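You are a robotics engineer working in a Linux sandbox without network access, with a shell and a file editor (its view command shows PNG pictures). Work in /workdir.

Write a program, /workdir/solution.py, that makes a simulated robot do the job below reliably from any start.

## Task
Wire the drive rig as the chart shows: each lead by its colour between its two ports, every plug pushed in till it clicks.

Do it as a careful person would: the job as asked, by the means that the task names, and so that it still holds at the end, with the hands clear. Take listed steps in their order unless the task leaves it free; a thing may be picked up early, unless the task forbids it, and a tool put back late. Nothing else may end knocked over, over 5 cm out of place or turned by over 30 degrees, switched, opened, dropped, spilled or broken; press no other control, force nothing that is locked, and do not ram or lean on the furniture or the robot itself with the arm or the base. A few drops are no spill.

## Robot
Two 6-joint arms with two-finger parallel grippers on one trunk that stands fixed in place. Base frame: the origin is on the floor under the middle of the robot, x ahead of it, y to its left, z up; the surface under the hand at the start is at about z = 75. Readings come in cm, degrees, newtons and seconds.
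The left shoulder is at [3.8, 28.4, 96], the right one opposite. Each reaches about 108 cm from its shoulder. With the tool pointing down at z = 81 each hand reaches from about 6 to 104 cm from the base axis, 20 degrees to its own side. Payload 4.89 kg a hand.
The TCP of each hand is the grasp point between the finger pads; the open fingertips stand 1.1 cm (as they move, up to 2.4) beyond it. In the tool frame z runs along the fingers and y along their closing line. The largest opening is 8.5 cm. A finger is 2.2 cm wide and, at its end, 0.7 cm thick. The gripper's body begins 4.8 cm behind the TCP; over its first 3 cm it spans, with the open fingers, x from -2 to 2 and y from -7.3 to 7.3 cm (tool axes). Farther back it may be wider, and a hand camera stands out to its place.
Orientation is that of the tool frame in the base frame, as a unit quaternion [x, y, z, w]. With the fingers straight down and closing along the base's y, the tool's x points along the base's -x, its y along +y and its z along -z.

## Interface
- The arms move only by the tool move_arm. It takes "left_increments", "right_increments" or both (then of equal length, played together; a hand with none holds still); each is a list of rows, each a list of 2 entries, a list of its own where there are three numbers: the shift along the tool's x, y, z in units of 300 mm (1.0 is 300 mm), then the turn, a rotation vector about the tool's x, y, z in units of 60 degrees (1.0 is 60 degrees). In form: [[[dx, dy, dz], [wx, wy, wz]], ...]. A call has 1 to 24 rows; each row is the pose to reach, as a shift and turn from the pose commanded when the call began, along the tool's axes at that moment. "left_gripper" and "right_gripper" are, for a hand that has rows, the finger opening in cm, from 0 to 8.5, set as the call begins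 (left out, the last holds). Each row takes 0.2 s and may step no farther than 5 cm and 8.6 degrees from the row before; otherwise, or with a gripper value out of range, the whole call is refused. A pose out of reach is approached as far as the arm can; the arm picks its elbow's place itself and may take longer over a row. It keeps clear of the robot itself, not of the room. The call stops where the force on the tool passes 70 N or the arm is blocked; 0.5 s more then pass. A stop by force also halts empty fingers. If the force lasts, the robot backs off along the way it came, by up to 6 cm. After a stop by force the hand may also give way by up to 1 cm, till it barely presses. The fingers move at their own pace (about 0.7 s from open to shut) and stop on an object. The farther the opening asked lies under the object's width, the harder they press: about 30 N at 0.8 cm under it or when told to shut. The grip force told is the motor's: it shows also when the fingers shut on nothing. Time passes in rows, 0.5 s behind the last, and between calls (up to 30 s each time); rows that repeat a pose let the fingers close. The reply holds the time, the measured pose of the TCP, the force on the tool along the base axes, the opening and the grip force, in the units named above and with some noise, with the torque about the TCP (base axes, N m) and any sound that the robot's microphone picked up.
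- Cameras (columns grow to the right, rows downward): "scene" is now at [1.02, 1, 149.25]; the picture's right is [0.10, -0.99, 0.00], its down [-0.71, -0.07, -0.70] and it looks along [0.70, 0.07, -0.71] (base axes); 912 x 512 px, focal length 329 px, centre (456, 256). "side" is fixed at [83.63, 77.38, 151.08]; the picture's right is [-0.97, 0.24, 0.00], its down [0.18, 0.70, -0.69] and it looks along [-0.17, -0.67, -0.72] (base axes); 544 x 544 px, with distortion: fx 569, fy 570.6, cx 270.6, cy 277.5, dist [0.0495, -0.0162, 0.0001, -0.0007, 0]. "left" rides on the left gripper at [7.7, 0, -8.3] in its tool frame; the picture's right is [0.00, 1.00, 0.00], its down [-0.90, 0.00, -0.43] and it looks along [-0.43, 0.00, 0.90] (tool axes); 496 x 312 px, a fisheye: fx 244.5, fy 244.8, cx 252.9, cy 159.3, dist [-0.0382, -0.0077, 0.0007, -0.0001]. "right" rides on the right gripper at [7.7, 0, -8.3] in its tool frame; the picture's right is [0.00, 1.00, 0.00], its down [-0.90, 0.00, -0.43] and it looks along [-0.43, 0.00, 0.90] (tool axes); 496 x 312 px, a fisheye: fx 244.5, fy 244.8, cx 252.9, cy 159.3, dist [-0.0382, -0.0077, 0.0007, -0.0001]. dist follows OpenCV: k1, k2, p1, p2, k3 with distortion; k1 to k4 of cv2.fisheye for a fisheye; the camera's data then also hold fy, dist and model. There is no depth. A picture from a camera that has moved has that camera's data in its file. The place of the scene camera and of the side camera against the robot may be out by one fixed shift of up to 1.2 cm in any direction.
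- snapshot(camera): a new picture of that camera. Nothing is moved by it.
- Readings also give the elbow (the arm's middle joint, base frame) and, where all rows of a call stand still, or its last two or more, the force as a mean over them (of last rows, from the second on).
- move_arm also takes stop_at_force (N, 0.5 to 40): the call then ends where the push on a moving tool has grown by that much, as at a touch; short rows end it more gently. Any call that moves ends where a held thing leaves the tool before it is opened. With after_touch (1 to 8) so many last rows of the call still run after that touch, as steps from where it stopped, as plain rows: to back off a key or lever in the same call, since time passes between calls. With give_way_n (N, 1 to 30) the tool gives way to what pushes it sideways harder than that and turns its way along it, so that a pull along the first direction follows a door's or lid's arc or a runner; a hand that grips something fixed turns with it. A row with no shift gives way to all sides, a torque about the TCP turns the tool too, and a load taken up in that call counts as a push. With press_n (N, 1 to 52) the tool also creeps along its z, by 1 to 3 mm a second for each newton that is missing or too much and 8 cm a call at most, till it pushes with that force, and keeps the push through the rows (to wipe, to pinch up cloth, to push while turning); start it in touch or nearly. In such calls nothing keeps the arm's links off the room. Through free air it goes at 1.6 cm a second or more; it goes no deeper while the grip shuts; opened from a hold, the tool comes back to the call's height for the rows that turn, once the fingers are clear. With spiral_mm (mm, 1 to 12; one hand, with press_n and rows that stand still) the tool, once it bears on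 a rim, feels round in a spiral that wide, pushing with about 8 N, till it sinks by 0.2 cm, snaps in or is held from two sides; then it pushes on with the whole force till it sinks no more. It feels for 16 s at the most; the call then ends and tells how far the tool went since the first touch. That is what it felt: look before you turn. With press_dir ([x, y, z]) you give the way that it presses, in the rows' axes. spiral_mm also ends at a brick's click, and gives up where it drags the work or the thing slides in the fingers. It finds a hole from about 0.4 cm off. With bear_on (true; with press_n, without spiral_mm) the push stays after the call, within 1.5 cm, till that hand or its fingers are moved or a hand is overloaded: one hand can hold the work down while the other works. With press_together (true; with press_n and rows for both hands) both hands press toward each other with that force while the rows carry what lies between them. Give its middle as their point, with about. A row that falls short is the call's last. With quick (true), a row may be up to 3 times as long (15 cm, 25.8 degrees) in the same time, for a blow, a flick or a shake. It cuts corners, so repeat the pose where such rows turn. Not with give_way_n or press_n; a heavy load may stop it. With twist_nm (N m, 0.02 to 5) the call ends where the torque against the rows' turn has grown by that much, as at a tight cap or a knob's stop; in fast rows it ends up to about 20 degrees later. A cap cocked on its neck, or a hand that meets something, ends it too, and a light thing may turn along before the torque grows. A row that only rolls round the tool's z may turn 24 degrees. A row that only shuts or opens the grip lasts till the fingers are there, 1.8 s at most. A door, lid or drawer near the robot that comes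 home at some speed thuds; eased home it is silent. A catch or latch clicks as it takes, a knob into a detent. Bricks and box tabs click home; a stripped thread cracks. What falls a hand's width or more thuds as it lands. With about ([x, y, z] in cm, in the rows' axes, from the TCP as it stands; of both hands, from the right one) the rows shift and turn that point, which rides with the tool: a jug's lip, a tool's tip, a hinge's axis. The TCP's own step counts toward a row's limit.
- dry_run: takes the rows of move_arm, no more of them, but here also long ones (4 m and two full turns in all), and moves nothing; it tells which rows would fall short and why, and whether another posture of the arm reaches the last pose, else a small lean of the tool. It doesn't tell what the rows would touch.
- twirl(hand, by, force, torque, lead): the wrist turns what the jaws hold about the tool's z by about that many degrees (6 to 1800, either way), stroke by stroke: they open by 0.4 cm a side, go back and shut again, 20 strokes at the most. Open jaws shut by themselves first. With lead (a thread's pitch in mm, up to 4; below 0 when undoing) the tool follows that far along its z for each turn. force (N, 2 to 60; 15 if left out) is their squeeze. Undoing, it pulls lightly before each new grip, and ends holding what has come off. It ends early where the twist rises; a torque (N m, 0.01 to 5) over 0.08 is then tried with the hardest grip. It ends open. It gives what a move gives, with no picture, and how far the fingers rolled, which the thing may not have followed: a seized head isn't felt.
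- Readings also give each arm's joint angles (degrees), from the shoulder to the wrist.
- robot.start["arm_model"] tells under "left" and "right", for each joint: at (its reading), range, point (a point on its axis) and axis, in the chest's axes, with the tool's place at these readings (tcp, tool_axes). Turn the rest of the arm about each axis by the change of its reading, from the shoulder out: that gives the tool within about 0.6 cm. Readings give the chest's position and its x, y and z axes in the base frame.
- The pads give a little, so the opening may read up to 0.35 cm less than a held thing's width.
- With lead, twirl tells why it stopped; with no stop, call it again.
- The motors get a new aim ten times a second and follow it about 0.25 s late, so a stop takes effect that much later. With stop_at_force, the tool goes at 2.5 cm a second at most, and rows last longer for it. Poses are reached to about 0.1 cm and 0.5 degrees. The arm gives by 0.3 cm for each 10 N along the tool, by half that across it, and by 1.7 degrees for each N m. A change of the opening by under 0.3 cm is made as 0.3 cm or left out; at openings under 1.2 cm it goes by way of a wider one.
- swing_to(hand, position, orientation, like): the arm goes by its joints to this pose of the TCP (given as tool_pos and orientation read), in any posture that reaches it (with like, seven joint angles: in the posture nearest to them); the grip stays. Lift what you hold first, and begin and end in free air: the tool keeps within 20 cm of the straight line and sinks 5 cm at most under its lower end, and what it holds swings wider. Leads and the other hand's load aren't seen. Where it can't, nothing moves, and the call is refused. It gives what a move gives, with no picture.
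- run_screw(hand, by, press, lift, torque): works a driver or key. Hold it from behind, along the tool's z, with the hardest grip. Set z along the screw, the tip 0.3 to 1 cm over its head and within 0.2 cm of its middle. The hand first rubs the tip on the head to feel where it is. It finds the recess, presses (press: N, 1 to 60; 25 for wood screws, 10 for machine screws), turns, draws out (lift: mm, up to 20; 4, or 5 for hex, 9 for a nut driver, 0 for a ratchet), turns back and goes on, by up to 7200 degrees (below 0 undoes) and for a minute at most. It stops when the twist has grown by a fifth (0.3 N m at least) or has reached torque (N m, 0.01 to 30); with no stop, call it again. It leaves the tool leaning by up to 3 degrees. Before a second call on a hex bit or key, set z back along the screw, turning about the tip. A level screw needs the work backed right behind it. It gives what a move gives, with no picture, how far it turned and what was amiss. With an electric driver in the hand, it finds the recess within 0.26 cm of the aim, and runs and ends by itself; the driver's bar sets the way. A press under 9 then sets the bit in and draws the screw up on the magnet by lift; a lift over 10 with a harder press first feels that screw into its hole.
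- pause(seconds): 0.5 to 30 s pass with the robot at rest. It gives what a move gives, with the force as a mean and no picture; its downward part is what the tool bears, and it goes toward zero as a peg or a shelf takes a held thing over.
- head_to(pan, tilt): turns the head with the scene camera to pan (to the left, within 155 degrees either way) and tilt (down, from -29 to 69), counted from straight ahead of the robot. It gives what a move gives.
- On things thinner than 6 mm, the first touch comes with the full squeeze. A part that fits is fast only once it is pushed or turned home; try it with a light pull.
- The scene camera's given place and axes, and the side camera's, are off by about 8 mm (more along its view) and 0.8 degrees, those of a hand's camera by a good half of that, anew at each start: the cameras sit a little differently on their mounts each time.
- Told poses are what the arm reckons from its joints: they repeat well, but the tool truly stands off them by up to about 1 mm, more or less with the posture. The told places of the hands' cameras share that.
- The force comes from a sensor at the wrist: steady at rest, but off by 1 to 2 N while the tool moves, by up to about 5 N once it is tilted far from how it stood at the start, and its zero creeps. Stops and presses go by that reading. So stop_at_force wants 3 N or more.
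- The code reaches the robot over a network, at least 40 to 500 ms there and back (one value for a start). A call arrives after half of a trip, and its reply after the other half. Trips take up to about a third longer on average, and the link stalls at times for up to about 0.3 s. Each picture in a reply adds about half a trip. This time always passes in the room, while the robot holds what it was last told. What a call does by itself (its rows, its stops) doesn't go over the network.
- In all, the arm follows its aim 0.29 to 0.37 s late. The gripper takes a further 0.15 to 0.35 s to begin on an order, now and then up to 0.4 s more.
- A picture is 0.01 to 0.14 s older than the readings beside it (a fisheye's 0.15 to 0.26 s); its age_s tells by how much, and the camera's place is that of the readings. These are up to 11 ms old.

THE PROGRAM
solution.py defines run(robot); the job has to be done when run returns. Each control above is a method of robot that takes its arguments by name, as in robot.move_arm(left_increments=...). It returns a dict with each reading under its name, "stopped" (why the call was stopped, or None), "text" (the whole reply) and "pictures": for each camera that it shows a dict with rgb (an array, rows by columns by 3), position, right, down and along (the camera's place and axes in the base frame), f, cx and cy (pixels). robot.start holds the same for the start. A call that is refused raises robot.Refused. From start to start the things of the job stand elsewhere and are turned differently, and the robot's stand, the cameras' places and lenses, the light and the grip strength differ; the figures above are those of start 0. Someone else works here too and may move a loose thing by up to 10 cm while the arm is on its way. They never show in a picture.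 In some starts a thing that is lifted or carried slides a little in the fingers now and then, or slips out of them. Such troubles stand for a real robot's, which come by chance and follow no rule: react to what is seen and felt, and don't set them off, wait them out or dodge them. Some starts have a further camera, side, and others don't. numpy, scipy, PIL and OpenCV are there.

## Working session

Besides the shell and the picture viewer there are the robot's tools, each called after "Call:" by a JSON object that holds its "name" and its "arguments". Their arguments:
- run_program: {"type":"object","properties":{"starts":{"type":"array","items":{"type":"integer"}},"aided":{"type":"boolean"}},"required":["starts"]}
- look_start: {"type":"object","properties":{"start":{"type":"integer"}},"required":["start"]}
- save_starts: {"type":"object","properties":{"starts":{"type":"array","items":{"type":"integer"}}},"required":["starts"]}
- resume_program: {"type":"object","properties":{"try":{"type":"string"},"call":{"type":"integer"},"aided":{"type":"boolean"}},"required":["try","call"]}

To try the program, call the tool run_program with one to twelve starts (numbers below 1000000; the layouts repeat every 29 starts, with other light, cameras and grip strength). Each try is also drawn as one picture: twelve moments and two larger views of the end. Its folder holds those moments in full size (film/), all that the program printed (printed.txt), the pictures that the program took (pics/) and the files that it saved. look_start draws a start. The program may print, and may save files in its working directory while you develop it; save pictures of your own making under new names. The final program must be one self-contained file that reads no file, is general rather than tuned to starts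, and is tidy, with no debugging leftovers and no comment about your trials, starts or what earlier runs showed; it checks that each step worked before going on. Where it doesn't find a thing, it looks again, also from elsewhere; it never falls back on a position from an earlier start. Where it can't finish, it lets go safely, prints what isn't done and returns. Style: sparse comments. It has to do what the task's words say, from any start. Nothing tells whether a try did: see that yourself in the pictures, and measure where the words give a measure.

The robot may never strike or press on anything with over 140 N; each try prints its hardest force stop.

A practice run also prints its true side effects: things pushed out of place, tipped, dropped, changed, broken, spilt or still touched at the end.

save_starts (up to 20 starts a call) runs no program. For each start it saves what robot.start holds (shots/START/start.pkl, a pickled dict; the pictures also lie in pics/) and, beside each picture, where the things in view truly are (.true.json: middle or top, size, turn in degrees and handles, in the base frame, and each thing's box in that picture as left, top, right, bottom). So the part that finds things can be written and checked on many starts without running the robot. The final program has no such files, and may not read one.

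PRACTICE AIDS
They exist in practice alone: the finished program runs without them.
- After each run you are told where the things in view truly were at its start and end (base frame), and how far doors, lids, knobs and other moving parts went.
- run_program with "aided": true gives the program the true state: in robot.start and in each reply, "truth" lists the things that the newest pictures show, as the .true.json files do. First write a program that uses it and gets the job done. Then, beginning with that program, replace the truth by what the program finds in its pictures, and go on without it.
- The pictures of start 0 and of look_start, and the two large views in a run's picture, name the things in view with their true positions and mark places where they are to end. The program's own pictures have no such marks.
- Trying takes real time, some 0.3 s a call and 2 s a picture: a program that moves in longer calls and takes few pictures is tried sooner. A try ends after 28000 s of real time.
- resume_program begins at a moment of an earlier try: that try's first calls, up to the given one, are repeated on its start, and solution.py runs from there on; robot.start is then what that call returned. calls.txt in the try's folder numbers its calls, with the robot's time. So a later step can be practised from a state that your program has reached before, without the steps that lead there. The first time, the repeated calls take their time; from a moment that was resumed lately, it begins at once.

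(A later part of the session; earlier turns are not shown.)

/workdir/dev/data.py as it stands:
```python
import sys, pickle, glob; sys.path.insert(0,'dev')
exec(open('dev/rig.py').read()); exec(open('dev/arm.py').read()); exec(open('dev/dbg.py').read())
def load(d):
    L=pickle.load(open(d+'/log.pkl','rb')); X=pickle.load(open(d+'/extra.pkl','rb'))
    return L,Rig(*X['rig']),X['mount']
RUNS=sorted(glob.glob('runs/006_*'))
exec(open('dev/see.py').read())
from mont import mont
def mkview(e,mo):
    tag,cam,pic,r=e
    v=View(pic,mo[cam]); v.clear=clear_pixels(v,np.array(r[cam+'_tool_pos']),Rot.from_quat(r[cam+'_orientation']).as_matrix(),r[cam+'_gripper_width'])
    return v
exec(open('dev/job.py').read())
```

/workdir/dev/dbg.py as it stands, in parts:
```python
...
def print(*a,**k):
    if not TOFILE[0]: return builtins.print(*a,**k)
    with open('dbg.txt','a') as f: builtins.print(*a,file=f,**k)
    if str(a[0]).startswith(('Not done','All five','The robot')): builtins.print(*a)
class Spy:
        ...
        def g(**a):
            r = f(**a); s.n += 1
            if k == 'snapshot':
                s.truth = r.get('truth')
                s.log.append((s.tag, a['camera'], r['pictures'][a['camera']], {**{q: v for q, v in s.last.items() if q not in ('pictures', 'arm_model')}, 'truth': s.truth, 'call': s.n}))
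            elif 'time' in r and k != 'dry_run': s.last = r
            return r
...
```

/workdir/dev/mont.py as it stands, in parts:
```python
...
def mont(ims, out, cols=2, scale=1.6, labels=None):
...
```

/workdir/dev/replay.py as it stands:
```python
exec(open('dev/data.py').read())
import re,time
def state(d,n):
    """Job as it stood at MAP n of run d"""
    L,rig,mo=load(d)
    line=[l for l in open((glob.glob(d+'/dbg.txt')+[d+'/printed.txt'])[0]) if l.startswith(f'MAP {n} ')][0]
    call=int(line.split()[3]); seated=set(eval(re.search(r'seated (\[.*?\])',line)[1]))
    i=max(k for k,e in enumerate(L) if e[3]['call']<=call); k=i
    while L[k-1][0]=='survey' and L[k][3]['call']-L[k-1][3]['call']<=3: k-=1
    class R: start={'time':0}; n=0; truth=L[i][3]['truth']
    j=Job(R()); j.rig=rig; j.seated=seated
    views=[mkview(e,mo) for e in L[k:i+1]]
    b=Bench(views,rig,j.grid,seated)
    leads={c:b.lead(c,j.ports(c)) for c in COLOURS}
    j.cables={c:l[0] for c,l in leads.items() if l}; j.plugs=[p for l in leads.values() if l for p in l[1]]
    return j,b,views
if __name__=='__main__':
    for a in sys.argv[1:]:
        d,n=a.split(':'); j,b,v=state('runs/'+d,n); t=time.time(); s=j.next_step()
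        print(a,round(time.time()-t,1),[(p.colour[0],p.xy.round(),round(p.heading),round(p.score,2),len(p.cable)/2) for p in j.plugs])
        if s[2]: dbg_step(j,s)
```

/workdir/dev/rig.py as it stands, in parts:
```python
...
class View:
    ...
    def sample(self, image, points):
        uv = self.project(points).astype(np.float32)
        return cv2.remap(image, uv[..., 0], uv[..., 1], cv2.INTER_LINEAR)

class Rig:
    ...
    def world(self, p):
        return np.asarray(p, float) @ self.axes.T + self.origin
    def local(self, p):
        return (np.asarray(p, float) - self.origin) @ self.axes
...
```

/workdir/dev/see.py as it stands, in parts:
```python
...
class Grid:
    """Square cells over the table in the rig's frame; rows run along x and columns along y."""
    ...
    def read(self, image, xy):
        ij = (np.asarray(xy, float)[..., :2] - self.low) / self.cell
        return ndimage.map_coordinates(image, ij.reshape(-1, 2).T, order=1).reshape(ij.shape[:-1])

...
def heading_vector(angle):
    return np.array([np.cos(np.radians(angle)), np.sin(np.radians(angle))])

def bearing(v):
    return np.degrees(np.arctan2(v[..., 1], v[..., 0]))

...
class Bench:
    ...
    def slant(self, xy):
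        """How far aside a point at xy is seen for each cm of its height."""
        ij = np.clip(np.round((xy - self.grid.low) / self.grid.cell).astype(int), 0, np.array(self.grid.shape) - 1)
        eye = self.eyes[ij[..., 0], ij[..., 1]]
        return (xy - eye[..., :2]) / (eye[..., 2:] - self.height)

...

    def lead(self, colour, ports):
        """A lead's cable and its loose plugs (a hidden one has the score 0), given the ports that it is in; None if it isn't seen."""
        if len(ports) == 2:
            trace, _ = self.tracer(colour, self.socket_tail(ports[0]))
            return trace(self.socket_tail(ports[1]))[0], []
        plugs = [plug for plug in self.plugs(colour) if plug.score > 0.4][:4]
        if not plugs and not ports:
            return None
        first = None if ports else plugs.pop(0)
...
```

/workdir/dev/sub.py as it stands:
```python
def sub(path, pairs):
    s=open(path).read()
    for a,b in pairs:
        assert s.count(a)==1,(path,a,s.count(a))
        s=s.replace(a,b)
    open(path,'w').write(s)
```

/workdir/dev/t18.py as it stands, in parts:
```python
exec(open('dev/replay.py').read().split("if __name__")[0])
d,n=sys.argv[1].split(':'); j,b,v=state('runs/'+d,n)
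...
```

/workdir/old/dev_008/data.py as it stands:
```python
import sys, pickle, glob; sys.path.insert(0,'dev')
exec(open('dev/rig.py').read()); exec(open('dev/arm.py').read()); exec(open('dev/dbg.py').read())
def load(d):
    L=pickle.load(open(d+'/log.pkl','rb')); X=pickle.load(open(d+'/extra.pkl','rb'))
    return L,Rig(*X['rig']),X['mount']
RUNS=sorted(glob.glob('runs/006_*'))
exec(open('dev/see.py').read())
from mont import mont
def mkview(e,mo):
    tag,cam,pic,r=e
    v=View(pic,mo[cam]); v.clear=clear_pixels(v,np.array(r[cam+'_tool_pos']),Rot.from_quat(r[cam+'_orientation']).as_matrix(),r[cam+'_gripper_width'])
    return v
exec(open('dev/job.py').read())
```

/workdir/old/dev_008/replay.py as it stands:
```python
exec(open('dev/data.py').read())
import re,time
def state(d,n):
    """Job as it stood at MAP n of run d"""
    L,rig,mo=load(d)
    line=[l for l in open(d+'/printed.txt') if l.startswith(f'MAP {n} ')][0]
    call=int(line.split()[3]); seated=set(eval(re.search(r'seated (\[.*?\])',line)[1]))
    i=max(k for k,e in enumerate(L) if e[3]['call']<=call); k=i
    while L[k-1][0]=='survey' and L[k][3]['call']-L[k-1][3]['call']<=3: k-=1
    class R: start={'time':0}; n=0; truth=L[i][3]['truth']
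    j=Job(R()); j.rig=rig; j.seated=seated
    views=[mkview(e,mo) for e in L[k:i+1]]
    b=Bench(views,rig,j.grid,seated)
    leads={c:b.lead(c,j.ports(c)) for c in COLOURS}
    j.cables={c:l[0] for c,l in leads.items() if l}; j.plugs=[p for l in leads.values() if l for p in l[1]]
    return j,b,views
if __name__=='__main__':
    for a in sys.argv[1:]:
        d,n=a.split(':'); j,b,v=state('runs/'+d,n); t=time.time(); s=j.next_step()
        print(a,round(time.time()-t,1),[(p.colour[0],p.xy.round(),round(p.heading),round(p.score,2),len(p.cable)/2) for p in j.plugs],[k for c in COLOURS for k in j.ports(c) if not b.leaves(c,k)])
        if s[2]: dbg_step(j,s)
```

Call:
{"name": "run_program", "arguments": {"starts": [29,33,34,35,36,38], "aided": true}}

```text
start 29: the program ran to its end; ended at 689 s after 335 calls; force stops 0; side effects: none; picture: runs/009_start29/film.png
truly, at the start (base frame, cm): red lead middle [75.4, 27.8, 75.3]; red plug middle [78.5, 44.0, 75.7], turned -11.0 degrees; red plug middle [72.4, 11.7, 75.7], turned 169.0 degrees; yellow lead middle [61.3, -15.4, 75.3]; yellow plug middle [66.0, 0.3, 75.7], turned -17.0 degrees; yellow plug middle [56.5, -31.2, 75.7], turned 163.0 degrees; green lead middle [63.7, 29.8, 75.3]; green plug middle [68.7, 45.4, 75.7], turned -18.0 degrees; green plug middle [58.6, 14.2, 75.7], turned 162.0 degrees; blue lead middle [80.8, -23.1, 75.3]; blue plug middle [77.0, -6.9, 75.7], turned 12.0 degrees; blue plug middle [84.5, -39.3, 75.7], turned -167.0 degrees; white lead middle [76.3, -15.7, 75.3]; white plug middle [79.6, 0.6, 75.7], turned -9.0 degrees; white plug middle [72.8, -31.9, 75.7], turned 168.0 degrees
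truly, at the end (base frame, cm): red lead middle [76.1, 27.9, 76.9]; red plug middle [83.6, 37.5, 78.5], turned -90.0 degrees; red plug middle [83.6, 18.5, 78.6], turned -90.0 degrees; yellow lead middle [75.3, 20.8, 76.9]; yellow plug middle [83.6, 28.0, 78.5], turned -90.0 degrees; yellow plug middle [83.6, 13.5, 78.6], turned -90.0 degrees; green lead middle [75.3, 1.3, 76.8]; green plug middle [83.6, 8.5, 78.6], turned -90.0 degrees; green plug middle [83.6, -6.0, 78.6], turned -90.0 degrees; blue lead middle [77.4, -6.3, 76.7]; blue plug middle [83.8, 3.5, 78.6], turned -90.0 degrees; blue plug middle [83.8, -15.5, 78.6], turned -90.0 degrees; white lead middle [79.2, -21.0, 77.7]; white plug middle [83.8, -20.5, 78.6], turned -91.0 degrees; white plug middle [83.8, -30.0, 78.6], turned -90.0 degrees
All five leads are plugged in.

start 33: the program ran to its end; ended at 497 s after 295 calls; force stops 0; side effects: none; picture: runs/009_start33/film.png
truly, at the start (base frame, cm): red lead middle [73.7, 15.6, 75.3]; red plug middle [73.6, 32.1, 75.7], turned 1.0 degrees; red plug middle [73.9, -0.8, 75.7], turned -179.0 degrees; yellow lead middle [50.3, -14.4, 75.3]; yellow plug middle [48.7, 1.9, 75.7], turned 5.0 degrees; yellow plug middle [51.8, -30.8, 75.7], turned -175.0 degrees; green lead middle [60.9, 6.2, 75.3]; green plug middle [66.3, 21.7, 75.7], turned -19.0 degrees; green plug middle [55.4, -9.3, 75.7], turned 161.0 degrees; blue lead middle [78.5, -24.2, 75.3]; blue plug middle [79.1, -7.6, 75.7], turned -2.0 degrees; blue plug middle [77.9, -40.8, 75.7], turned 178.0 degrees; white lead middle [64.1, -28.3, 75.3]; white plug middle [66.3, -11.9, 75.7], turned -8.0 degrees; white plug middle [61.8, -44.8, 75.7], turned 172.0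 degrees
truly, at the end (base frame, cm): red lead middle [76.1, 18.0, 77.1]; red plug middle [83.6, 27.5, 78.6], turned -90.0 degrees; red plug middle [83.6, 8.5, 78.6], turned -90.0 degrees; yellow lead middle [75.2, 10.8, 77.2]; yellow plug middle [83.6, 18.0, 78.6], turned -90.0 degrees; yellow plug middle [83.6, 3.5, 78.7], turned -90.0 degrees; green lead middle [75.2, -8.7, 77.1]; green plug middle [83.6, -1.5, 78.6], turned -90.0 degrees; green plug middle [83.6, -16.0, 78.6], turned -90.0 degrees; blue lead middle [76.1, -16.0, 77.1]; blue plug middle [83.8, -6.5, 78.6], turned -90.0 degrees; blue plug middle [83.8, -25.5, 78.6], turned -91.0 degrees; white lead middle [74.8, -35.2, 76.9]; white plug middle [83.8, -30.5, 78.6], turned -90.0 degrees; white plug middle [83.8, -40.0, 78.6], turned -90.0 degrees
All five leads are plugged in.

start 34: the program ran to its end; ended at 642 s after 315 calls; force stops 0; side effects: none; picture: runs/009_start34/film.png
truly, at the start (base frame, cm): red lead middle [70.4, 36.0, 75.3]; red plug middle [71.1, 52.4, 75.7], turned -2.0 degrees; red plug middle [69.7, 19.6, 75.7], turned 178.0 degrees; yellow lead middle [61.5, -10.2, 75.4]; yellow plug middle [60.8, 6.2, 75.7], turned 2.0 degrees; yellow plug middle [61.8, -26.5, 75.7], turned 176.0 degrees; green lead middle [51.2, 19.0, 75.3]; green plug middle [50.6, 35.4, 75.7], turned 2.0 degrees; green plug middle [51.8, 2.6, 75.7], turned -178.0 degrees; blue lead middle [75.5, -3.3, 75.3]; blue plug middle [76.2, 13.3, 75.7], turned -3.0 degrees; blue plug middle [74.7, -19.9, 75.7], turned 177.0 degrees; white lead middle [63.4, -14.7, 75.3]; white plug middle [68.3, 1.1, 75.7], turned -12.0 degrees; white plug middle [57.4, -30.2, 75.7],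 turned 163.0 degrees
truly, at the end (base frame, cm): red lead middle [71.2, 33.0, 76.9]; red plug middle [78.6, 42.5, 78.6], turned -90.0 degrees; red plug middle [78.6, 23.5, 78.6], turned -90.0 degrees; yellow lead middle [70.3, 25.5, 76.9]; yellow plug middle [78.6, 33.0, 78.6], turned -90.0 degrees; yellow plug middle [78.6, 18.5, 78.6], turned -90.0 degrees; green lead middle [70.2, 6.3, 77.0]; green plug middle [78.6, 13.5, 78.6], turned -90.0 degrees; green plug middle [78.6, -1.0, 78.6], turned -90.0 degrees; blue lead middle [71.1, -1.0, 77.1]; blue plug middle [78.8, 8.5, 78.6], turned -90.0 degrees; blue plug middle [78.8, -10.5, 78.6], turned -90.0 degrees; white lead middle [70.5, -17.9, 76.8]; white plug middle [78.8, -15.5, 78.6], turned -90.0 degrees; white plug middle [78.8, -25.0, 78.6], turned -90.0 degrees
All five leads are plugged in.

start 35: the program ran to its end; ended at 710 s after 419 calls; force stops 0; side effects: none; picture: runs/009_start35/film.png
truly, at the start (base frame, cm): red lead middle [75.7, 24.4, 75.3]; red plug middle [74.4, 40.8, 75.7], turned 4.0 degrees; red plug middle [76.9, 8.0, 75.7], turned -176.0 degrees; yellow lead middle [49.3, -22.7, 75.3]; yellow plug middle [50.0, -6.3, 75.7], turned -3.0 degrees; yellow plug middle [48.6, -39.1, 75.7], turned 177.0 degrees; green lead middle [60.6, 6.3, 75.3]; green plug middle [65.1, 22.1, 75.7], turned -16.0 degrees; green plug middle [56.1, -9.4, 75.7], turned 164.0 degrees; blue lead middle [75.7, -23.6, 75.3]; blue plug middle [77.3, -7.1, 75.7], turned -6.0 degrees; blue plug middle [74.0, -40.1, 75.7], turned 174.0 degrees; white lead middle [61.0, -18.6, 75.3]; white plug middle [60.9, -2.0, 75.7], turned 0.0 degrees; white plug middle [61.0, -35.2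, 75.7], turned -180.0 degrees
truly, at the end (base frame, cm): red lead middle [71.2, 17.6, 76.9]; red plug middle [78.6, 27.5, 78.6], turned -90.0 degrees; red plug middle [78.6, 8.5, 78.6], turned -90.0 degrees; yellow lead middle [70.3, 10.8, 77.0]; yellow plug middle [78.6, 18.0, 78.6], turned -90.0 degrees; yellow plug middle [78.6, 3.5, 78.6], turned -90.0 degrees; green lead middle [71.5, -6.2, 77.6]; green plug middle [78.5, -1.5, 78.6], turned -91.0 degrees; green plug middle [78.6, -16.0, 78.6], turned -90.0 degrees; blue lead middle [71.2, -15.8, 76.9]; blue plug middle [78.8, -6.5, 78.6], turned -90.0 degrees; blue plug middle [78.8, -25.5, 78.6], turned -91.0 degrees; white lead middle [69.8, -35.2, 76.9]; white plug middle [78.8, -30.5, 78.6], turned -90.0 degrees; white plug middle [78.8, -40.0, 78.6], turned -90.0 degrees
All five leads are plugged in.

start 36: the program ran to its end; ended at 635 s after 366 calls; force stops 0; side effects: none; picture: runs/009_start36/film.png
truly, at the start (base frame, cm): red lead middle [89.2, 19.8, 75.3]; red plug middle [89.2, 36.2, 75.7], turned 0.0 degrees; red plug middle [89.1, 3.3, 75.7], turned 180.0 degrees; yellow lead middle [61.4, -1.8, 75.3]; yellow plug middle [60.8, 14.6, 75.7], turned 2.0 degrees; yellow plug middle [62.0, -18.2, 75.7], turned -178.0 degrees; green lead middle [71.5, 34.0, 75.3]; green plug middle [75.1, 50.0, 75.7], turned -13.0 degrees; green plug middle [67.9, 18.0, 75.7], turned 167.0 degrees; blue lead middle [69.6, -5.9, 75.3]; blue plug middle [68.3, 10.6, 75.7], turned 5.0 degrees; blue plug middle [70.9, -22.5, 75.7], turned -175.0 degrees; white lead middle [80.7, -0.8, 75.3]; white plug middle [86.0, 14.9, 75.7], turned -19.0 degrees; white plug middle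 [75.3, -16.5, 75.7], turned 161.0 degrees
truly, at the end (base frame, cm): red lead middle [81.1, 32.9, 77.1]; red plug middle [88.6, 42.5, 78.6], turned -90.0 degrees; red plug middle [88.6, 23.5, 78.6], turned -90.0 degrees; yellow lead middle [80.3, 25.8, 77.1]; yellow plug middle [88.6, 33.0, 78.6], turned -90.0 degrees; yellow plug middle [88.6, 18.5, 78.6], turned -90.0 degrees; green lead middle [80.3, 6.3, 76.8]; green plug middle [88.6, 13.5, 78.5], turned -90.0 degrees; green plug middle [88.6, -1.0, 78.6], turned -90.0 degrees; blue lead middle [81.6, -1.9, 76.7]; blue plug middle [88.8, 8.5, 78.6], turned -90.0 degrees; blue plug middle [88.8, -10.5, 78.6], turned -90.0 degrees; white lead middle [82.8, -16.7, 76.8]; white plug middle [88.8, -15.5, 78.6], turned -90.0 degrees; white plug middle [88.8, -25.0, 78.6], turned -90.0 degrees
All five leads are plugged in.

start 38: the program ran to its end; ended at 626 s after 369 calls; force stops 0; side effects: none; picture: runs/009_start38/film.png
truly, at the start (base frame, cm): red lead middle [83.7, 0.4, 75.3]; red plug middle [83.2, 16.8, 75.7], turned 2.0 degrees; red plug middle [84.2, -16.0, 75.7], turned -178.0 degrees; yellow lead middle [57.7, -23.3, 75.3]; yellow plug middle [61.3, -7.3, 75.7], turned -13.0 degrees; yellow plug middle [54.1, -39.4, 75.7], turned 167.0 degrees; green lead middle [76.3, 14.4, 75.3]; green plug middle [73.2, 30.5, 75.7], turned 11.0 degrees; green plug middle [79.3, -1.8, 75.7], turned -169.0 degrees; blue lead middle [80.3, -26.5, 75.3]; blue plug middle [80.7, -9.9, 75.7], turned -1.0 degrees; blue plug middle [80.6, -43.1, 75.7], turned -174.0 degrees; white lead middle [80.2, -41.8, 75.3]; white plug middle [83.4, -25.6, 75.7], turned -11.0 degrees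; white plug middle [77.0, -58.1, 75.7], turned 169.0 degrees
truly, at the end (base frame, cm): red lead middle [76.1, 13.0, 77.0]; red plug middle [83.6, 22.5, 78.6], turned -90.0 degrees; red plug middle [83.6, 3.5, 78.5], turned -90.0 degrees; yellow lead middle [75.3, 5.8, 77.0]; yellow plug middle [83.6, 13.0, 78.6], turned -90.0 degrees; yellow plug middle [83.6, -1.5, 78.6], turned -90.0 degrees; green lead middle [75.3, -13.8, 77.0]; green plug middle [83.6, -6.5, 78.6], turned -90.0 degrees; green plug middle [83.6, -21.0, 78.6], turned -90.0 degrees; blue lead middle [76.4, -21.7, 76.7]; blue plug middle [83.8, -11.5, 78.6], turned -90.0 degrees; blue plug middle [83.8, -30.5, 78.6], turned -89.0 degrees; white lead middle [78.3, -36.8, 76.9]; white plug middle [83.8, -35.5, 78.6], turned -90.0 degrees; white plug middle [83.8, -45.0, 78.6], turned -90.0 degrees
All five leads are plugged in.
```

```bash
cd /workdir && python3 dev/sum.py '009_*' && grep -h inspect runs/009_start{29,35}/dbg.txt
```

```text
== runs/009_start29

 33 r shi l side -6 40 y77 p8 >[-23.  40.] 31.0 w1.48
 73 w shi r ends -6 -3 y-11 p25 >[-27. -12.] 44.0 w2.79
 114 b shi r ends -1 -43 y14 p25 >[-21. -42.] -14.0 w2.83
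 153 r ins l side -13 9 y-77 p8 >2 w1.48 [ 0.1 -0.09 -0.01] |snap d-0.03 F11
 199 r ins l side -22 37 y113 p8 >0 w1.52 [-0.18 -0.03 -0.08] tilt 93  |snap d0.33 F13
 251 w ins r side -21 -36 y-138 p8 >9 w1.48 [-0.31 0.07 0.01] |snap d0.34 F9
 303 w ins r side -25 -13 y133 p8 >8 w1.48 [-0.06 -0.14 -0.04] |snap d0.23 F8
 357 y ins l side -19 -4 y73 p8 >1 w1.52 [-0.15 0.03 0.01] tilt 92  |snap d0.21 F14
 409 y ins l side -21 1 y-110 p8 >3 w1.52 [ 0.05 -0.04 0.02] tilt 91  |snap d-0.01 F10
 454 g ins l side -16 41 y73 p8 >4 w1.48 [-0.15 -0.05 0.05] |snap d0.23 F17
 514 g ins l side -33 1 y-169 p8 >6 w1.52 [-0.07 -0.01 -0.02] |snap d0.14 F12
 568 b ins r side -19 -18 y149 p8 >5 w1.52 [-0.03 0.07 -0.01] |snap d0.09 F15
 620 b ins r side -14 -28 y-108 p8 >7 w1.52 [-0.43 0.13 0.04] |snap d0.43 F18
END seated [0, 1, 2, 3, 4, 5, 6, 7, 8, 9] t 688.8  r2:-1.31 r0:-1.29 y3:-1.31 y1:-1.30 g6:-1.33 g4:-1.32 b7:-1.34 b5:-1.32 w9:-1.35 w8:-1.26
All five leads are plugged in.
== runs/009_start33

 26 b shi r ends -6 -2 y-2 p25 >[-19.  12.] 17.0 w2.81
 60 r ins l side -14 11 y-108 p8 >2 w1.48 [-0.08 0.04 0.05] tilt 91  |snap d-0.05 F9
 101 r ins l side -12 40 y79 p8 >0 w1.51 [-0.13 -0.02 -0.05] |snap d-0.07 F10
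 139 b ins r side -10 -19 y-73 p8 >7 w1.51 [ 0.13 -0.03 -0.02] |snap d-0.15 F9
 177 b ins l side -18 4 y101 p8 >5 w1.48 [0.1 0.01 0.02] |snap d-0.16 F10
 219 w ins r side -23 -38 y-97 p8 >9 w1.51 [-0.09 -0.02 -0.03] |snap d0.15 F12
 263 w ins r side -18 -10 y101 p8 >8 w1.48 [-0.11 -0.02 -0.02] |snap d0.11 F11
 309 y ins l side -36 8 y94 p8 >1 w1.51 [-0.06 0.05 -0.06] |snap d-0.06 F10
 354 y ins l side -26 5 y-127 p8 >3 w1.48 [-0.14 0.06 0.05] tilt 88  |snap d0.03 F13
 396 g ins l side -18 29 y68 p8 >4 w1.51 [-0.01 0.03 -0.02] |snap d-0.06 F12
 438 g ins r side -30 -6 y-123 p8 >6 w1.51 [ 0.06 0. -0.03] |snap d-0.04 F16
END seated [0, 1, 2, 3, 4, 5, 6, 7, 8, 9] t 497.0  r2:-1.46 r0:-1.51 y3:-1.44 y1:-1.49 g6:-1.38 g4:-1.43 b7:-1.36 b5:-1.41 w9:-1.31 w8:-1.34
All five leads are plugged in.
== runs/009_start34

 35 b shi l ends -4 4 y-4 p25 >[-21.  10.] 27.0 w2.79
 75 b shi r side -7 -18 y-77 p8 >[-23. -24.] -17.0 w1.52
 117 r ins l side -10 11 y-92 p8 >2 w1.48 [-0.1 -0.04 0.03] |snap d0.10 F13
 166 r ins l side -10 40 y73 p8 >0 w1.52 [-0.08 0.01 0.07] |snap d0.12 F16
 214 w ins r side -12 -8 y78 p8 >8 w1.48 [-0.14 -0.02 -0.01] |snap d0.06 F10
 265 w ins r side -24 -43 y-102 p8 >9 w1.48 [-0.03 -0.1 0.01] |snap d-0.15 F11
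 318 b ins r side -23 -24 y-106 p8 >7 w1.52 [ 0.08 -0.09 -0. ] |snap d-0.06 F18
 372 b ins l side -19 4 y102 p8 >5 w1.52 [ 0.02 -0.03 0.03] |snap d-0.12 F16
 424 g ins r side -28 -6 y-88 p8 >6 w1.52 [-0.09 -0.03 -0.02] |snap d0.10 F13
 471 g ins l side -25 10 y123 p8 >4 w1.52 [-0.02 0.01 0.03] |snap d0.06 F9
 518 y ins l side -19 -3 y97 p8 >1 w1.48 [-0.22 0.04 -0.02] |snap d0.12 F18
 571 y ins l side -16 -1 y-94 p8 >3 w1.52 [-0.13 0.04 0.01] |snap d0.23 F18
END seated [0, 1, 2, 3, 4, 5, 6, 7, 8, 9] t 641.6  r2:-1.33 r0:-1.31 y3:-1.34 y1:-1.32 g6:-1.36 g4:-1.34 b7:-1.37 b5:-1.35 w9:-1.39 w8:-1.38
All five leads are plugged in.
== runs/009_start35

 27 r shi l ends -3 14 y5 p25 >[-27.   8.] -34.0 w2.81
 62 b shi r ends -6 -34 y-6 p25 >[-27. -40.] -27.0 w2.81
 96 b ins r side -8 -14 y65 p8 >5 w1.51 [-0.03 0.1 0.03] |snap d0.02 F13
 140 b dra l cable -16 -20 y73 p0 >[-17. -10.] -17.0 w0.29
 170 b ins r side -19 -15 y-81 p8 >7 w1.51 [ 0.05 0.14 -0.01] |snap d-0.03 F15
 213 g ins r side -24 -3 y-104 p8 >6 w1.49 [-0. 0.12 -0.07] |snap d0.00 F12
 256 g ins l side -18 15 y109 p8 >4 w1.51 [-0.17 -0.04 0.02] tilt 91  |snap d0.15 F19
 301 r ins l side -9 26 y96 p8 >0 w1.51 [-0.13 -0.03 -0.03] |snap d-0.03 F10
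 340 r ins l side -9 7 y-80 p8 >2 w1.51
red lead: it caught on the way
 370 r ins l side -9 7 y-80 p22 >2 w1.49
red lead: it caught on the way
 399 r shi l side -8 9 y-54 p8 >[-17.  16.] -46.0 w1.49
 431 r shi r side -17 15 y-74 p8 >[-17.  16.] -26.0 w1.51
 459 r shi r side -17 15 y-74 p8 >[-17.  16.] -26.0 w1.51
 488 r ins l side -17 15 y-74 p15 >2 w1.51 [-0.06 0.03 -0.05] |snap d-0.11 F16
 526 y ins l side -30 0 y83 p8 >1 w1.49 [-0.13 -0.04 -0.07] |snap d0.02 F17
 573 y ins l side -23 3 y-119 p8 >3 w1.49 [-0.15 -0.03 -0. ] |snap d0.11 F15
 613 w ins r side -19 -28 y-78 p8 >9 w1.51 [-0. 0.07 -0.01] |snap d0.01 F12
 650 w ins r side -19 -10 y103 p8 >8 w1.51 [-0.06 0.09 -0.03] |snap d0.12 F22
END seated [0, 1, 2, 3, 4, 5, 6, 7, 8, 9] t 709.7  r2:-1.50 r0:-1.59 y3:-1.47 y1:-1.54 g6:-1.38 g4:-1.55 b7:-1.34 b5:-1.43 w9:-1.27 w8:-1.31
All five leads are plugged in.
== runs/009_start36

 26 r shi l ends -1 27 y0 p25 >[-23.  42.] 25.0 closesc0.54 w2.8
 63 r shi l side -6 14 y-58 p8 >[-27.  10.] -40.0 w1.51
 99 w shi l ends -4 6 y-18 p25 >[-35. -10.] 72.0 w2.8
 138 b ins r side -19 -31 y-86 p8 >7 w1.51 [ 0.01 -0.01 0.12] |snap d-0.11 F12
 181 b ins l side -22 -1 y90 p8 >5 w1.51 [0.03 0.04 0.12] |snap d0.01 F13
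 225 r ins l side -27 10 y-94 p8 >2 w1.51 [-0.11 0.03 0.13] |snap d0.22 F14
 270 r ins l side -22 37 y114 p8 >0 w1.51 [-0.13 0.01 0.12] tilt 91  |snap d0.30 F11
 313 y ins l side -29 6 y90 p8 >1 w1.51
yellow lead: it slipped out of the fingers
 338 w ins r side -11 -26 y-105 p8 >9 w1.48 [-0.04 0.05 0.11] |snap d-0.06 F16
 380 w ins r side -17 -9 y135 p8 >8 w1.48 [-0.05 0.13 0.1 ] |snap d0.03 F9
 423 g ins l side -15 41 y77 p8 >4 w1.51 [-0. 0.01 0.05] tilt 92  |snap d-0.01 F12
 473 g ins r side -27 -1 y-78 p8 >6 w1.51 [ 0.34 -0.02 0.04] |snap d-0.35 F13
 514 y ins l side -29 7 y97 p15 >1 w1.51 [-0.18 0.02 0.1 ] |snap d0.30 F11
 558 y shi l side -23 3 y64 p8 >[-17.   6.] 16.0 w1.51
 583 y ins l side -17 6 y-81 p8 >3 w1.51 [-0.17 -0.03 0.12] |snap d0.20 F15
END seated [0, 1, 2, 3, 4, 5, 6, 7, 8, 9] t 634.7  r2:-1.29 r0:-1.24 y3:-1.31 y1:-1.27 g6:-1.37 g4:-1.32 b7:-1.40 b5:-1.34 w9:-1.44 w8:-1.36
All five leads are plugged in.
== runs/009_start38

 27 w shi r ends -2 -14 y-12 p25 >[-21. -12.] 33.0 w2.8
 61 g shi l ends -6 9 y11 p25 >[-19.  -6.] -19.0 w2.8
 96 r shi l ends -2 28 y0 p25 >[-23.  44.] 25.0 w2.8
 132 r shi l side -6 16 y-70 p8 >[-23.  10.] -20.0 w1.48
 168 b shi l ends -4 1 y-16 p25 >[-29.  14.] 37.0 w2.84
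blue lead: it slipped out of the fingers
 192 b ins r side -13 -27 y-61 p8 >7 w1.48 [-0.06 -0.02 0.16] tilt 88  |snap d-0.01 F14
 233 b ins r side -10 2 y58 p8 >5 w1.48 [-0.05 0.01 0.09] |snap d0.04 F12
 272 w ins r side -14 -10 y116 p8 >8 w1.52 [-0.15 0.19 0.1 ] |snap d0.16 F15
 318 w ins r side -8 -39 y-98 p8 >9 w1.48 [-0.17 0.03 0.1 ] |snap d0.09 F16
 360 g ins l side -13 26 y79 p8 >4 w1.48 [ 0.01 -0.03 0.09] |snap d-0.14 F13
 403 g ins r side -19 -12 y-67 p8 >6 w1.48 [-0.06 -0.02 0.11] |snap d-0.01 F22
 444 r ins l side -18 42 y86 p8 >0 w1.52 [0.05 0. 0.08] |snap d0.06 F16
 484 r ins l side -22 12 y-115 p8 >2 w1.48 [-0.32 0.02 0.03] tilt 92  |snap d0.21 F17
 527 y ins l side -24 4 y74 p8 >1 w1.48 [-0.04 -0.03 0.07] |snap d-0.00 F9
 567 y ins l side -23 3 y-115 p8 >3 w1.52 [-0.13 -0.04 0.07] |snap d0.19 F18
END seated [0, 1, 2, 3, 4, 5, 6, 7, 8, 9] t 625.6  r2:-1.37 r0:-1.34 y3:-1.37 y1:-1.35 g6:-1.40 g4:-1.38 b7:-1.42 b5:-1.39 w9:-1.44 w8:-1.36
All five leads are plugged in.
   inspect 0 red [-2.18 33.67] 0 sc 0.18 err [-0.89 -0.07] 0 z [77.8, 79.3]
   inspect 1 yellow [-2.26 24.41] 0 sc 0.65 err [-0.96  0.17] 0 z [77.8, 79.3]
   inspect 2 red [-2.66 14.51] 0 sc 0.16 err [-1.35 -0.23] 0 z [77.9, 79.3]
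   inspect 3 yellow [-2.26  9.75] 0 sc 0.64 err [-0.95  0.01] 0 z [77.9, 79.3]
   inspect 4 green [-2.02  4.83] 0 sc 0.64 err [-0.7   0.09] 0 z [77.9, 79.3]
   inspect 5 blue [-2.18 -0.41] 0 sc 0.65 err [-0.86 -0.15] 0 z [77.9, 79.3]
   inspect 6 green [-2.18 -9.91] 0 sc 0.23 err [-0.85 -0.15] 0 z [77.9, 79.3]
   inspect 8 white [ -2.18 -24.33] 0 sc 0.72 err [-0.35 -0.88] 54 z [77.9, 79.3]
   inspect 9 white [ -1.78 -33.75] 0 sc 0.00 err [-0.43  0.01] 0 z [77.9, 79.3]
   inspect 7 blue [ -2.1  -19.41] 0 sc 0.65 err [-0.76 -0.15] 0 z [77.9, 79.4]
   inspect 0 red [-2.66 33.67] 0 sc 0.16 err [-1.08 -0.15] -0 z [77.9, 79.3]
   inspect 1 yellow [-2.26 24.33] 0 sc 0.64 err [-0.72  0.01] -0 z [77.9, 79.3]
   inspect 2 red [-2.66 14.51] 0 sc 0.16 err [-1.16 -0.31] -0 z [77.9, 79.3]
   inspect 3 yellow [-2.26  9.75] 0 sc 0.64 err [-0.79 -0.07] -0 z [77.9, 79.3]
   inspect 4 green [-1.86  4.75] 0 sc 0.63 err [-0.31 -0.08] 1 z [77.9, 79.4]
   inspect 5 blue [-2.1  -0.25] 0 sc 0.64 err [-0.67 -0.07] -0 z [77.9, 79.3]
   inspect 6 green [-2.1  -9.75] 0 sc 0.44 err [-0.72 -0.07] -0 z [77.9, 79.3]
   inspect 8 white [ -2.1  -24.25] 0 sc 0.70 err [-0.79 -0.07] -0 z [77.9, 79.3]
   inspect 9 white [ -2.66 -32.95] 0 sc 0.00 err [-1.39  0.73] -0 z [77.9, 79.3]
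   inspect 7 blue [ -2.02 -19.25] 0 sc 0.61 err [-0.68 -0.09] 1 z [77.9, 79.3]
```

```bash
cd /workdir && cat > dev/t15.py <<'E'
exec(open('dev/data.py').read())
ims=[]
for d in sys.argv[1:]:
    L,rig,mo=load('runs/'+d); ims+=[e[2]['rgb'] for e in L if e[0]=='inspect'][-4:]
mont(ims,'v/a.png',4 if len(ims)>4 else 2,1.0 if len(ims)>4 else 1.4)
E
python3 dev/t15.py 009_start29 009_start35 009_start38; show(){ awk -v t="$2" '/^STEP/{p=($0 ~ " t "t" ")} /^MAP/{if(p)print; p=0} p' runs/$1/dbg.txt; }; show 009_start35 340; show 009_start35 370; show 009_start35 399;  show 009_start35 431; show 009_start36 313; show 009_start38 168
```

```text
STEP ('red', 'insertions') cost 1.3 t 340 left side tip [-9.41  6.57  0.6 ] yaw -80 pitch 8 -> 2
   close red [-9.29  6.24] -80 sc 0.78 err [-0.03  0.17] 1 z [75.0, 76.4]
   down 350.9 tip [-9.36  6.46  0.59] ang [-80.1   8.2  -0.1] F [ 0.7 -0.3  1.2] w 2.69 0.0  
   shut 352.4 tip [-9.34  6.42  0.66] ang [-80.2   8.2  -0.1] F [-0.7 -0.1  3.4] w 1.51 41.8  
   carried 355.8 tip [-9.04  6.62  6.01] ang [-80.3   7.5   0.5] F [ 2.9  0.7 -1.7] w 1.51 41.6 stopped in row 6 (left hand): the force on the tool changed by as much 
red lead: it caught on the way
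MAP 10 call 221 seated [0, 4, 5, 6, 7] missing [] r(-9,6,-80) y(-30,-0,84) y(-31,-33,-92) w(-19,4,86) w(-19,-28,-78) 
STEP ('red', 'insertions') cost 4.3 t 370 left side tip [-8.82  6.64  0.86] yaw -80 pitch 22 -> 2
   close red [-8.69  6.39] -78 sc 0.83 err [0.14 0.25] 2 z [75.0, 76.4]
   down 380.1 tip [-8.7   6.64  0.82] ang [-78.   22.3  -0.1] F [-0.1  0.1 -0.3] w 2.69 0.2  
   shut 381.6 tip [-8.69  6.68  0.83] ang [-77.7  21.8   0.1] F [-2.3 -0.3 -0.7] w 1.49 41.2  
   carried 386.2 tip [-8.36  9.7   6.18] ang [-45.3  22.1  -0.2] F [ 1.2 -1.7 -2.8] w 1.51 41.8 stopped in row 11 (left hand): the force on the tool changed by as muc 
red lead: it caught on the way
MAP 11 call 239 seated [0, 4, 5, 6, 7] missing [] r(-8,9,-54) y(-31,-33,-92) y(-30,-0,84) w(-19,4,86) w(-19,-28,-80) 
STEP ('red', 'shifts') cost 3.0 t 399 left side tip [-8.39  9.06  0.27] yaw -54 pitch 8 -> [-17.  16.] -46.0
   close red [-8.16  8.94] -54 sc 0.84 err [0.16 0.14] 2 z [75.0, 76.4]
   down 409.1 tip [-8.26  9.22  0.31] ang [-54.2   8.2   0.2] F [-0.3  0.   0.5] w 2.69 0.0  
   shut 410.6 tip [-8.26  9.22  0.31] ang [-54.2   8.2   0.2] F [-0.2 -0.3  0.4] w 1.49 41.6  
   carried 417.4 tip [-17.03  15.93   3.23] ang [-100.3    8.     0.1] F [ 0.6 -0.5 -0.4] w 1.49 41.9  
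MAP 12 call 256 seated [0, 4, 5, 6, 7] missing [] r(-17,15,-74) y(-30,-0,84) y(-31,-33,-92) w(-19,4,87) w(-19,-28,-78) 
STEP ('red', 'shifts') cost 4.0 t 431 right side tip [-17.24  15.33   0.27] yaw -74 pitch 8 -> [-17.  16.] -26.0
   close red [-17.25  15.01] -78 sc 0.83 err [0.17 0.11] -2 z [75.0, 76.4]
   down 441.2 tip [-17.26  15.27   0.31] ang [-77.9   7.9  -0.1] F [-0.3  0.6  0.9] w 2.69 0.0  
   shut 442.7 tip [-17.28  15.25   0.32] ang [-78.    8.3  -0.2] F [-0.3  0.   0.4] w 1.51 42.1  
   carried 446.0 tip [-17.04  16.     3.27] ang [-104.4    7.9    0.4] F [-0.4  0.3  0.1] w 1.49 42.1  
MAP 13 call 273 seated [0, 4, 5, 6, 7] missing [] r(-17,15,-74) y(-30,-0,83) y(-31,-33,-92) w(-19,4,86) w(-19,-28,-80) 
STEP ('yellow', 'insertions') cost 9.4 t 313 left side tip [-29.33   5.79   0.27] yaw 90 pitch 8 -> 1
   close yellow [-29.41   5.96] 94 sc 0.84 err [0.   0.29] 3 z [75.0, 76.4]
   down 323.9 tip [-29.39   5.72   0.28] ang [94.5  8.4  0.1] F [ 0.6 -0.3  0.3] w 2.69 0.0  
   shut 325.2 tip [-29.39   5.72   0.29] ang [94.5  8.4  0.1] F [ 0.6 -0.3  0.7] w 1.51 24.4  
   carried 328.5 tip [-28.68   6.35   5.78] ang [91.3  7.9 -0. ] F [ 0.  -0.1 -0.2] w 0.0 20.4 stopped in row 5 (left hand): the held thing left the tool; the comman 
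yellow lead: it slipped out of the fingers
MAP 9 call 193 seated [0, 2, 5, 7] missing [] y(-28,-26,-88) y(-29,7,94) g(-15,41,78) g(-22,9,-104) w(-29,-7,168) w(-11,-26,-105) 
STEP ('blue', 'shifts') cost 7.9 t 168 left ends tip [-4.47  1.06  0.85] yaw -16 pitch 25 -> [-29.  14.] 37.0
   close blue [-4.04  1.24] 72 sc 0.84 err [ 0.04 -0.19] -3 z [75.0, 76.4]
   down 178.6 tip [-4.23  1.34  1.17] ang [-18.2  24.7   0.2] F [0.3 0.2 0.2] w 4.0 0.1 stopped in row 12 (left hand): the force on the tool changed by as muc 
   shut 180.1 tip [-4.25  1.36  1.25] ang [-18.2  24.8   0.1] F [-0.2  0.2  1.5] w 2.84 38.5  
   carried 183.3 tip [-9.67  2.35  2.46] ang [-15.1  25.1   0.1] F [ 0.6 -0.1 -0.3] w 0.0 31.1 stopped in row 5 (left hand): the held thing left the tool; the comman 
blue lead: it slipped out of the fingers
MAP 6 call 106 seated [] missing [] r(-18,42,81) r(-23,10,-88) y(-31,-28,-102) y(-24,4,75) g(-19,-6,-100) g(-13,26,78) b(-9,2,57) b(-13,-28,-61) w(-9,-42,-73) w(-20,-12,112) 
```

View /workdir/v/a.png

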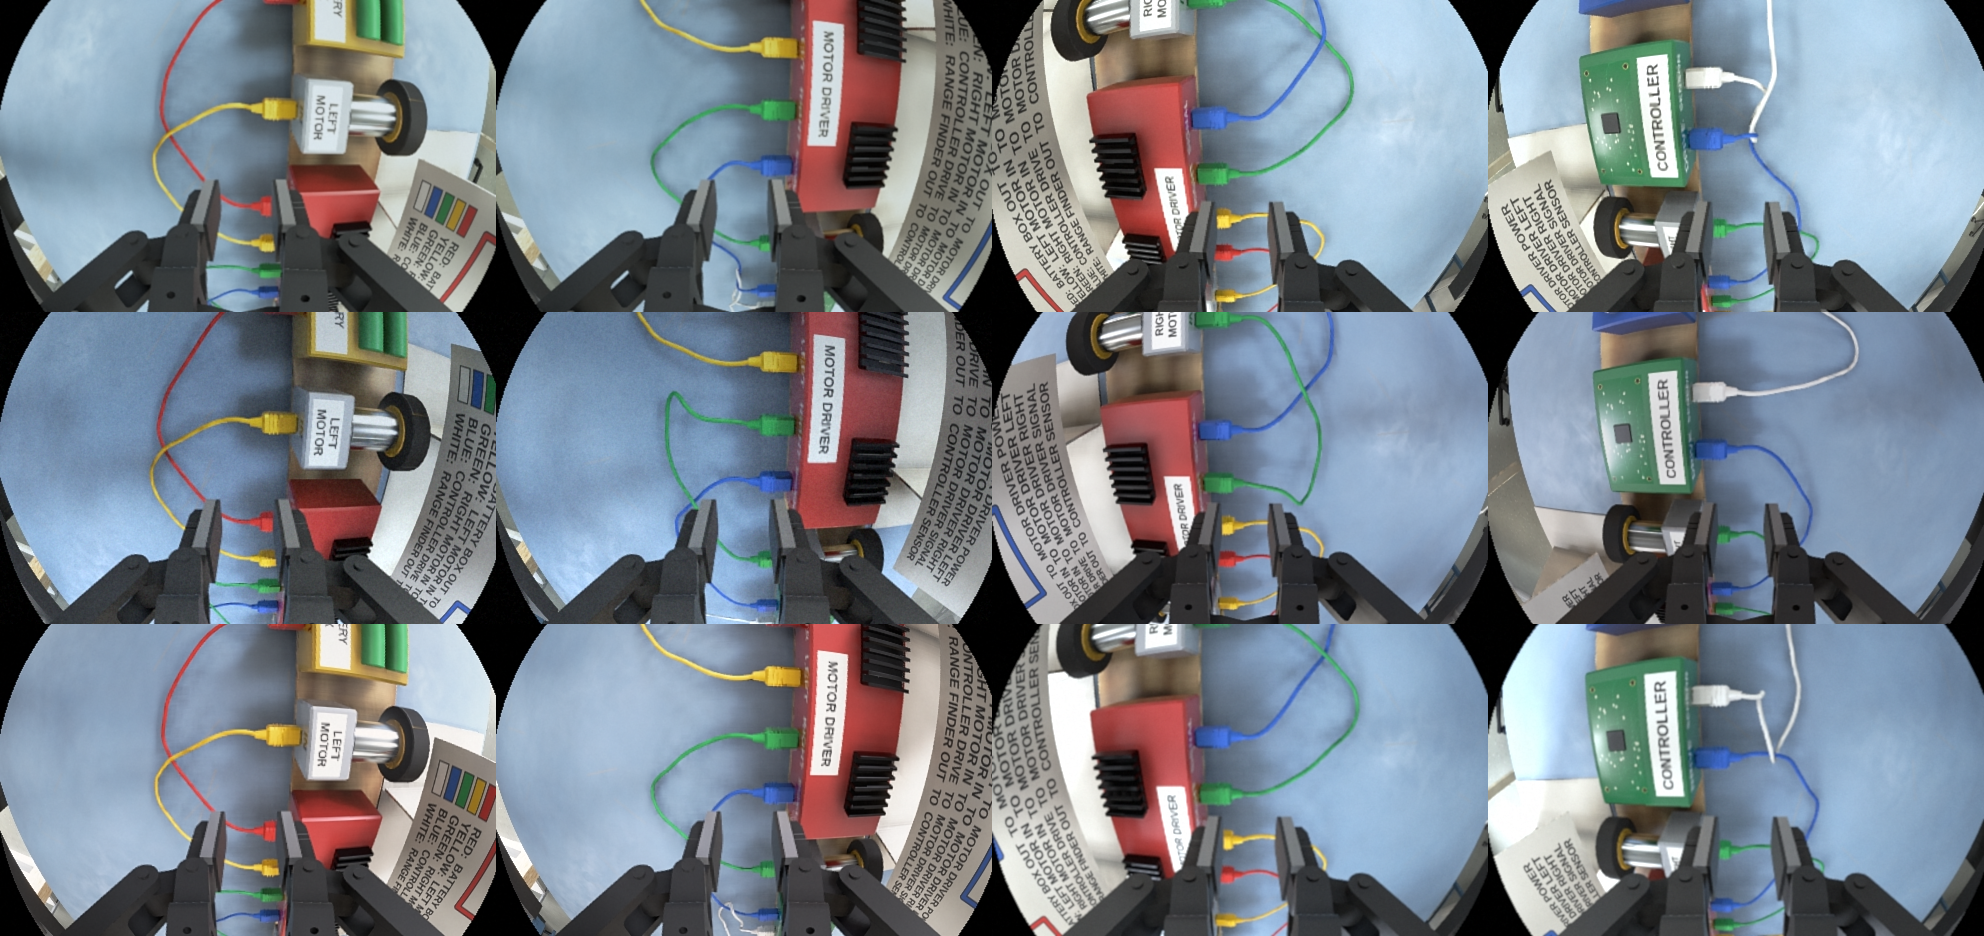

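```bash
cd /workdir && cat > dev/t19.py <<'E'
exec(open('dev/data.py').read())
# usage: run tagprefix t0 t1 [cam]
ims=[];lab=[]
for a in sys.argv[1:]:
    d,tg,t0,t1,*cam=a.split(':'); L,rig,mo=load('runs/'+d)
    for e in L:
        if e[0].startswith(tuple(tg.split(','))) and float(t0)<=e[3]['time']<=float(t1) and (not cam or e[1][0]==cam[0]): ims.append(e[2]['rgb']); lab.append(f"{d[4:]} {e[0]} {e[3]['time']:.0f}")
print(len(ims)); mont(ims[:12],'v/a.png',3 if len(ims)>4 else 2,1.0 if len(ims)>4 else 1.4,lab)
E
python3 dev/t19.py 009_start35:close:340:410 009_start29:close,standoff:620:660 009_start29:survey:610:621:r
```

```text
6
```

View /workdir/v/a.png

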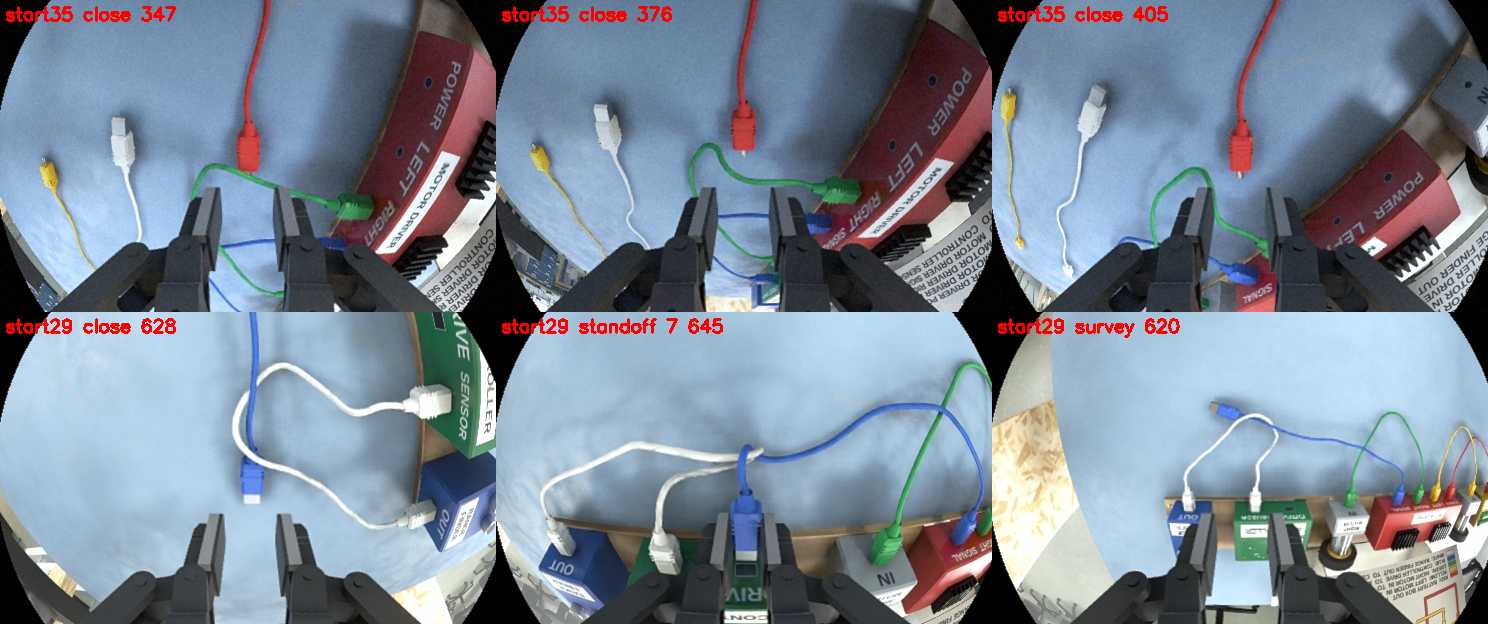

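```bash
cd /workdir && python3 - <<'E'
exec(open('dev/sub.py').read())
sub('dev/see.py',[
('''    def lead(self, colour, ports):''','''    def unbroken(self, colour, cable, near):
        """How well the worst-seen point of a cable shows, among its points near a crossing."""
        steps = np.flatnonzero(near)
        fine = np.arange(steps[0] - 1, steps[-1] + 1, 0.15)
        line = np.stack([np.interp(fine, np.arange(len(cable)), cable[:, k]) for k in (0, 1)], -1)
        aside = heading_vector(bearing(line[-1] - line[0]) + 90)
        band = (line - 0.5 * self.slant(line))[:, None] + np.outer(np.arange(-0.4, 0.41, 0.1), aside)
        return self.grid.read(self.colour[colour], band).sum(1).min()

    def underpasses(self, colour, cable, cables):
        """Where a cable runs under others, as its points' numbers with the other lead's colour."""
        found = []
        for other, theirs in cables.items():
            apart = cdist(cable, theirs)
            spans, count = ndimage.label(apart.min(1) < 0.45)
            for span in range(1, (count + 1) * (other != colour)):
                near = spans == span
                if self.unbroken(colour, cable, near) < self.unbroken(other, theirs, apart[near].min(0) < 0.45):
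                    found.append((np.flatnonzero(near)[0], other))
        return found

    def lead(self, colour, ports):'''),
])
E
cat > dev/t20.py <<'E'
exec(open('dev/replay.py').read().split("if __name__")[0])
from itertools import combinations
ims=[];lab=[]
for a in sys.argv[1:]:
    d,n=a.split(':'); j,b,v=state('runs/'+d,n)
    for c,o in combinations(j.cables,2):
        A,B=j.cables[c],j.cables[o]; ap=cdist(A,B); sp,cnt=ndimage.label(ap.min(1)<0.45)
        for s in range(1,cnt+1):
            near=sp==s; u=b.unbroken(c,A,near); w=b.unbroken(o,B,ap[near].min(0)<0.45)
            p=A[near].mean(0); g=Grid(p-2,p+2,0.03); P=j.rig.world(np.dstack([g.xy,np.full(g.shape,0.3)]))
            ij=np.round((p-b.grid.low)/b.grid.cell).astype(int); eye=b.eyes[ij[0],ij[1]]
            vv=min(v,key=lambda q:np.linalg.norm(j.rig.local(q.at)-eye))
            im=np.ascontiguousarray(vv.sample(vv.rgb,P)[:133,:133])
            cv2.putText(im,f'{c[0]}{u:.1f} {o[0]}{w:.1f}',(2,14),0,0.5,(0,0,0),1,cv2.LINE_AA); ims.append(im)
print(len(ims)); mont(ims[:60],'v/a.png',10,1.0)
E
python3 dev/t20.py 009_start29:{1,6,10,12,13} 009_start38:{1,4,6,8,9,11,15} 009_start35:{4,8,16} 009_start34:{1,5,8,11} 008_start8:{1,3,5,9,12} 008_start3:{4,6,8}
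```

```text
55
```

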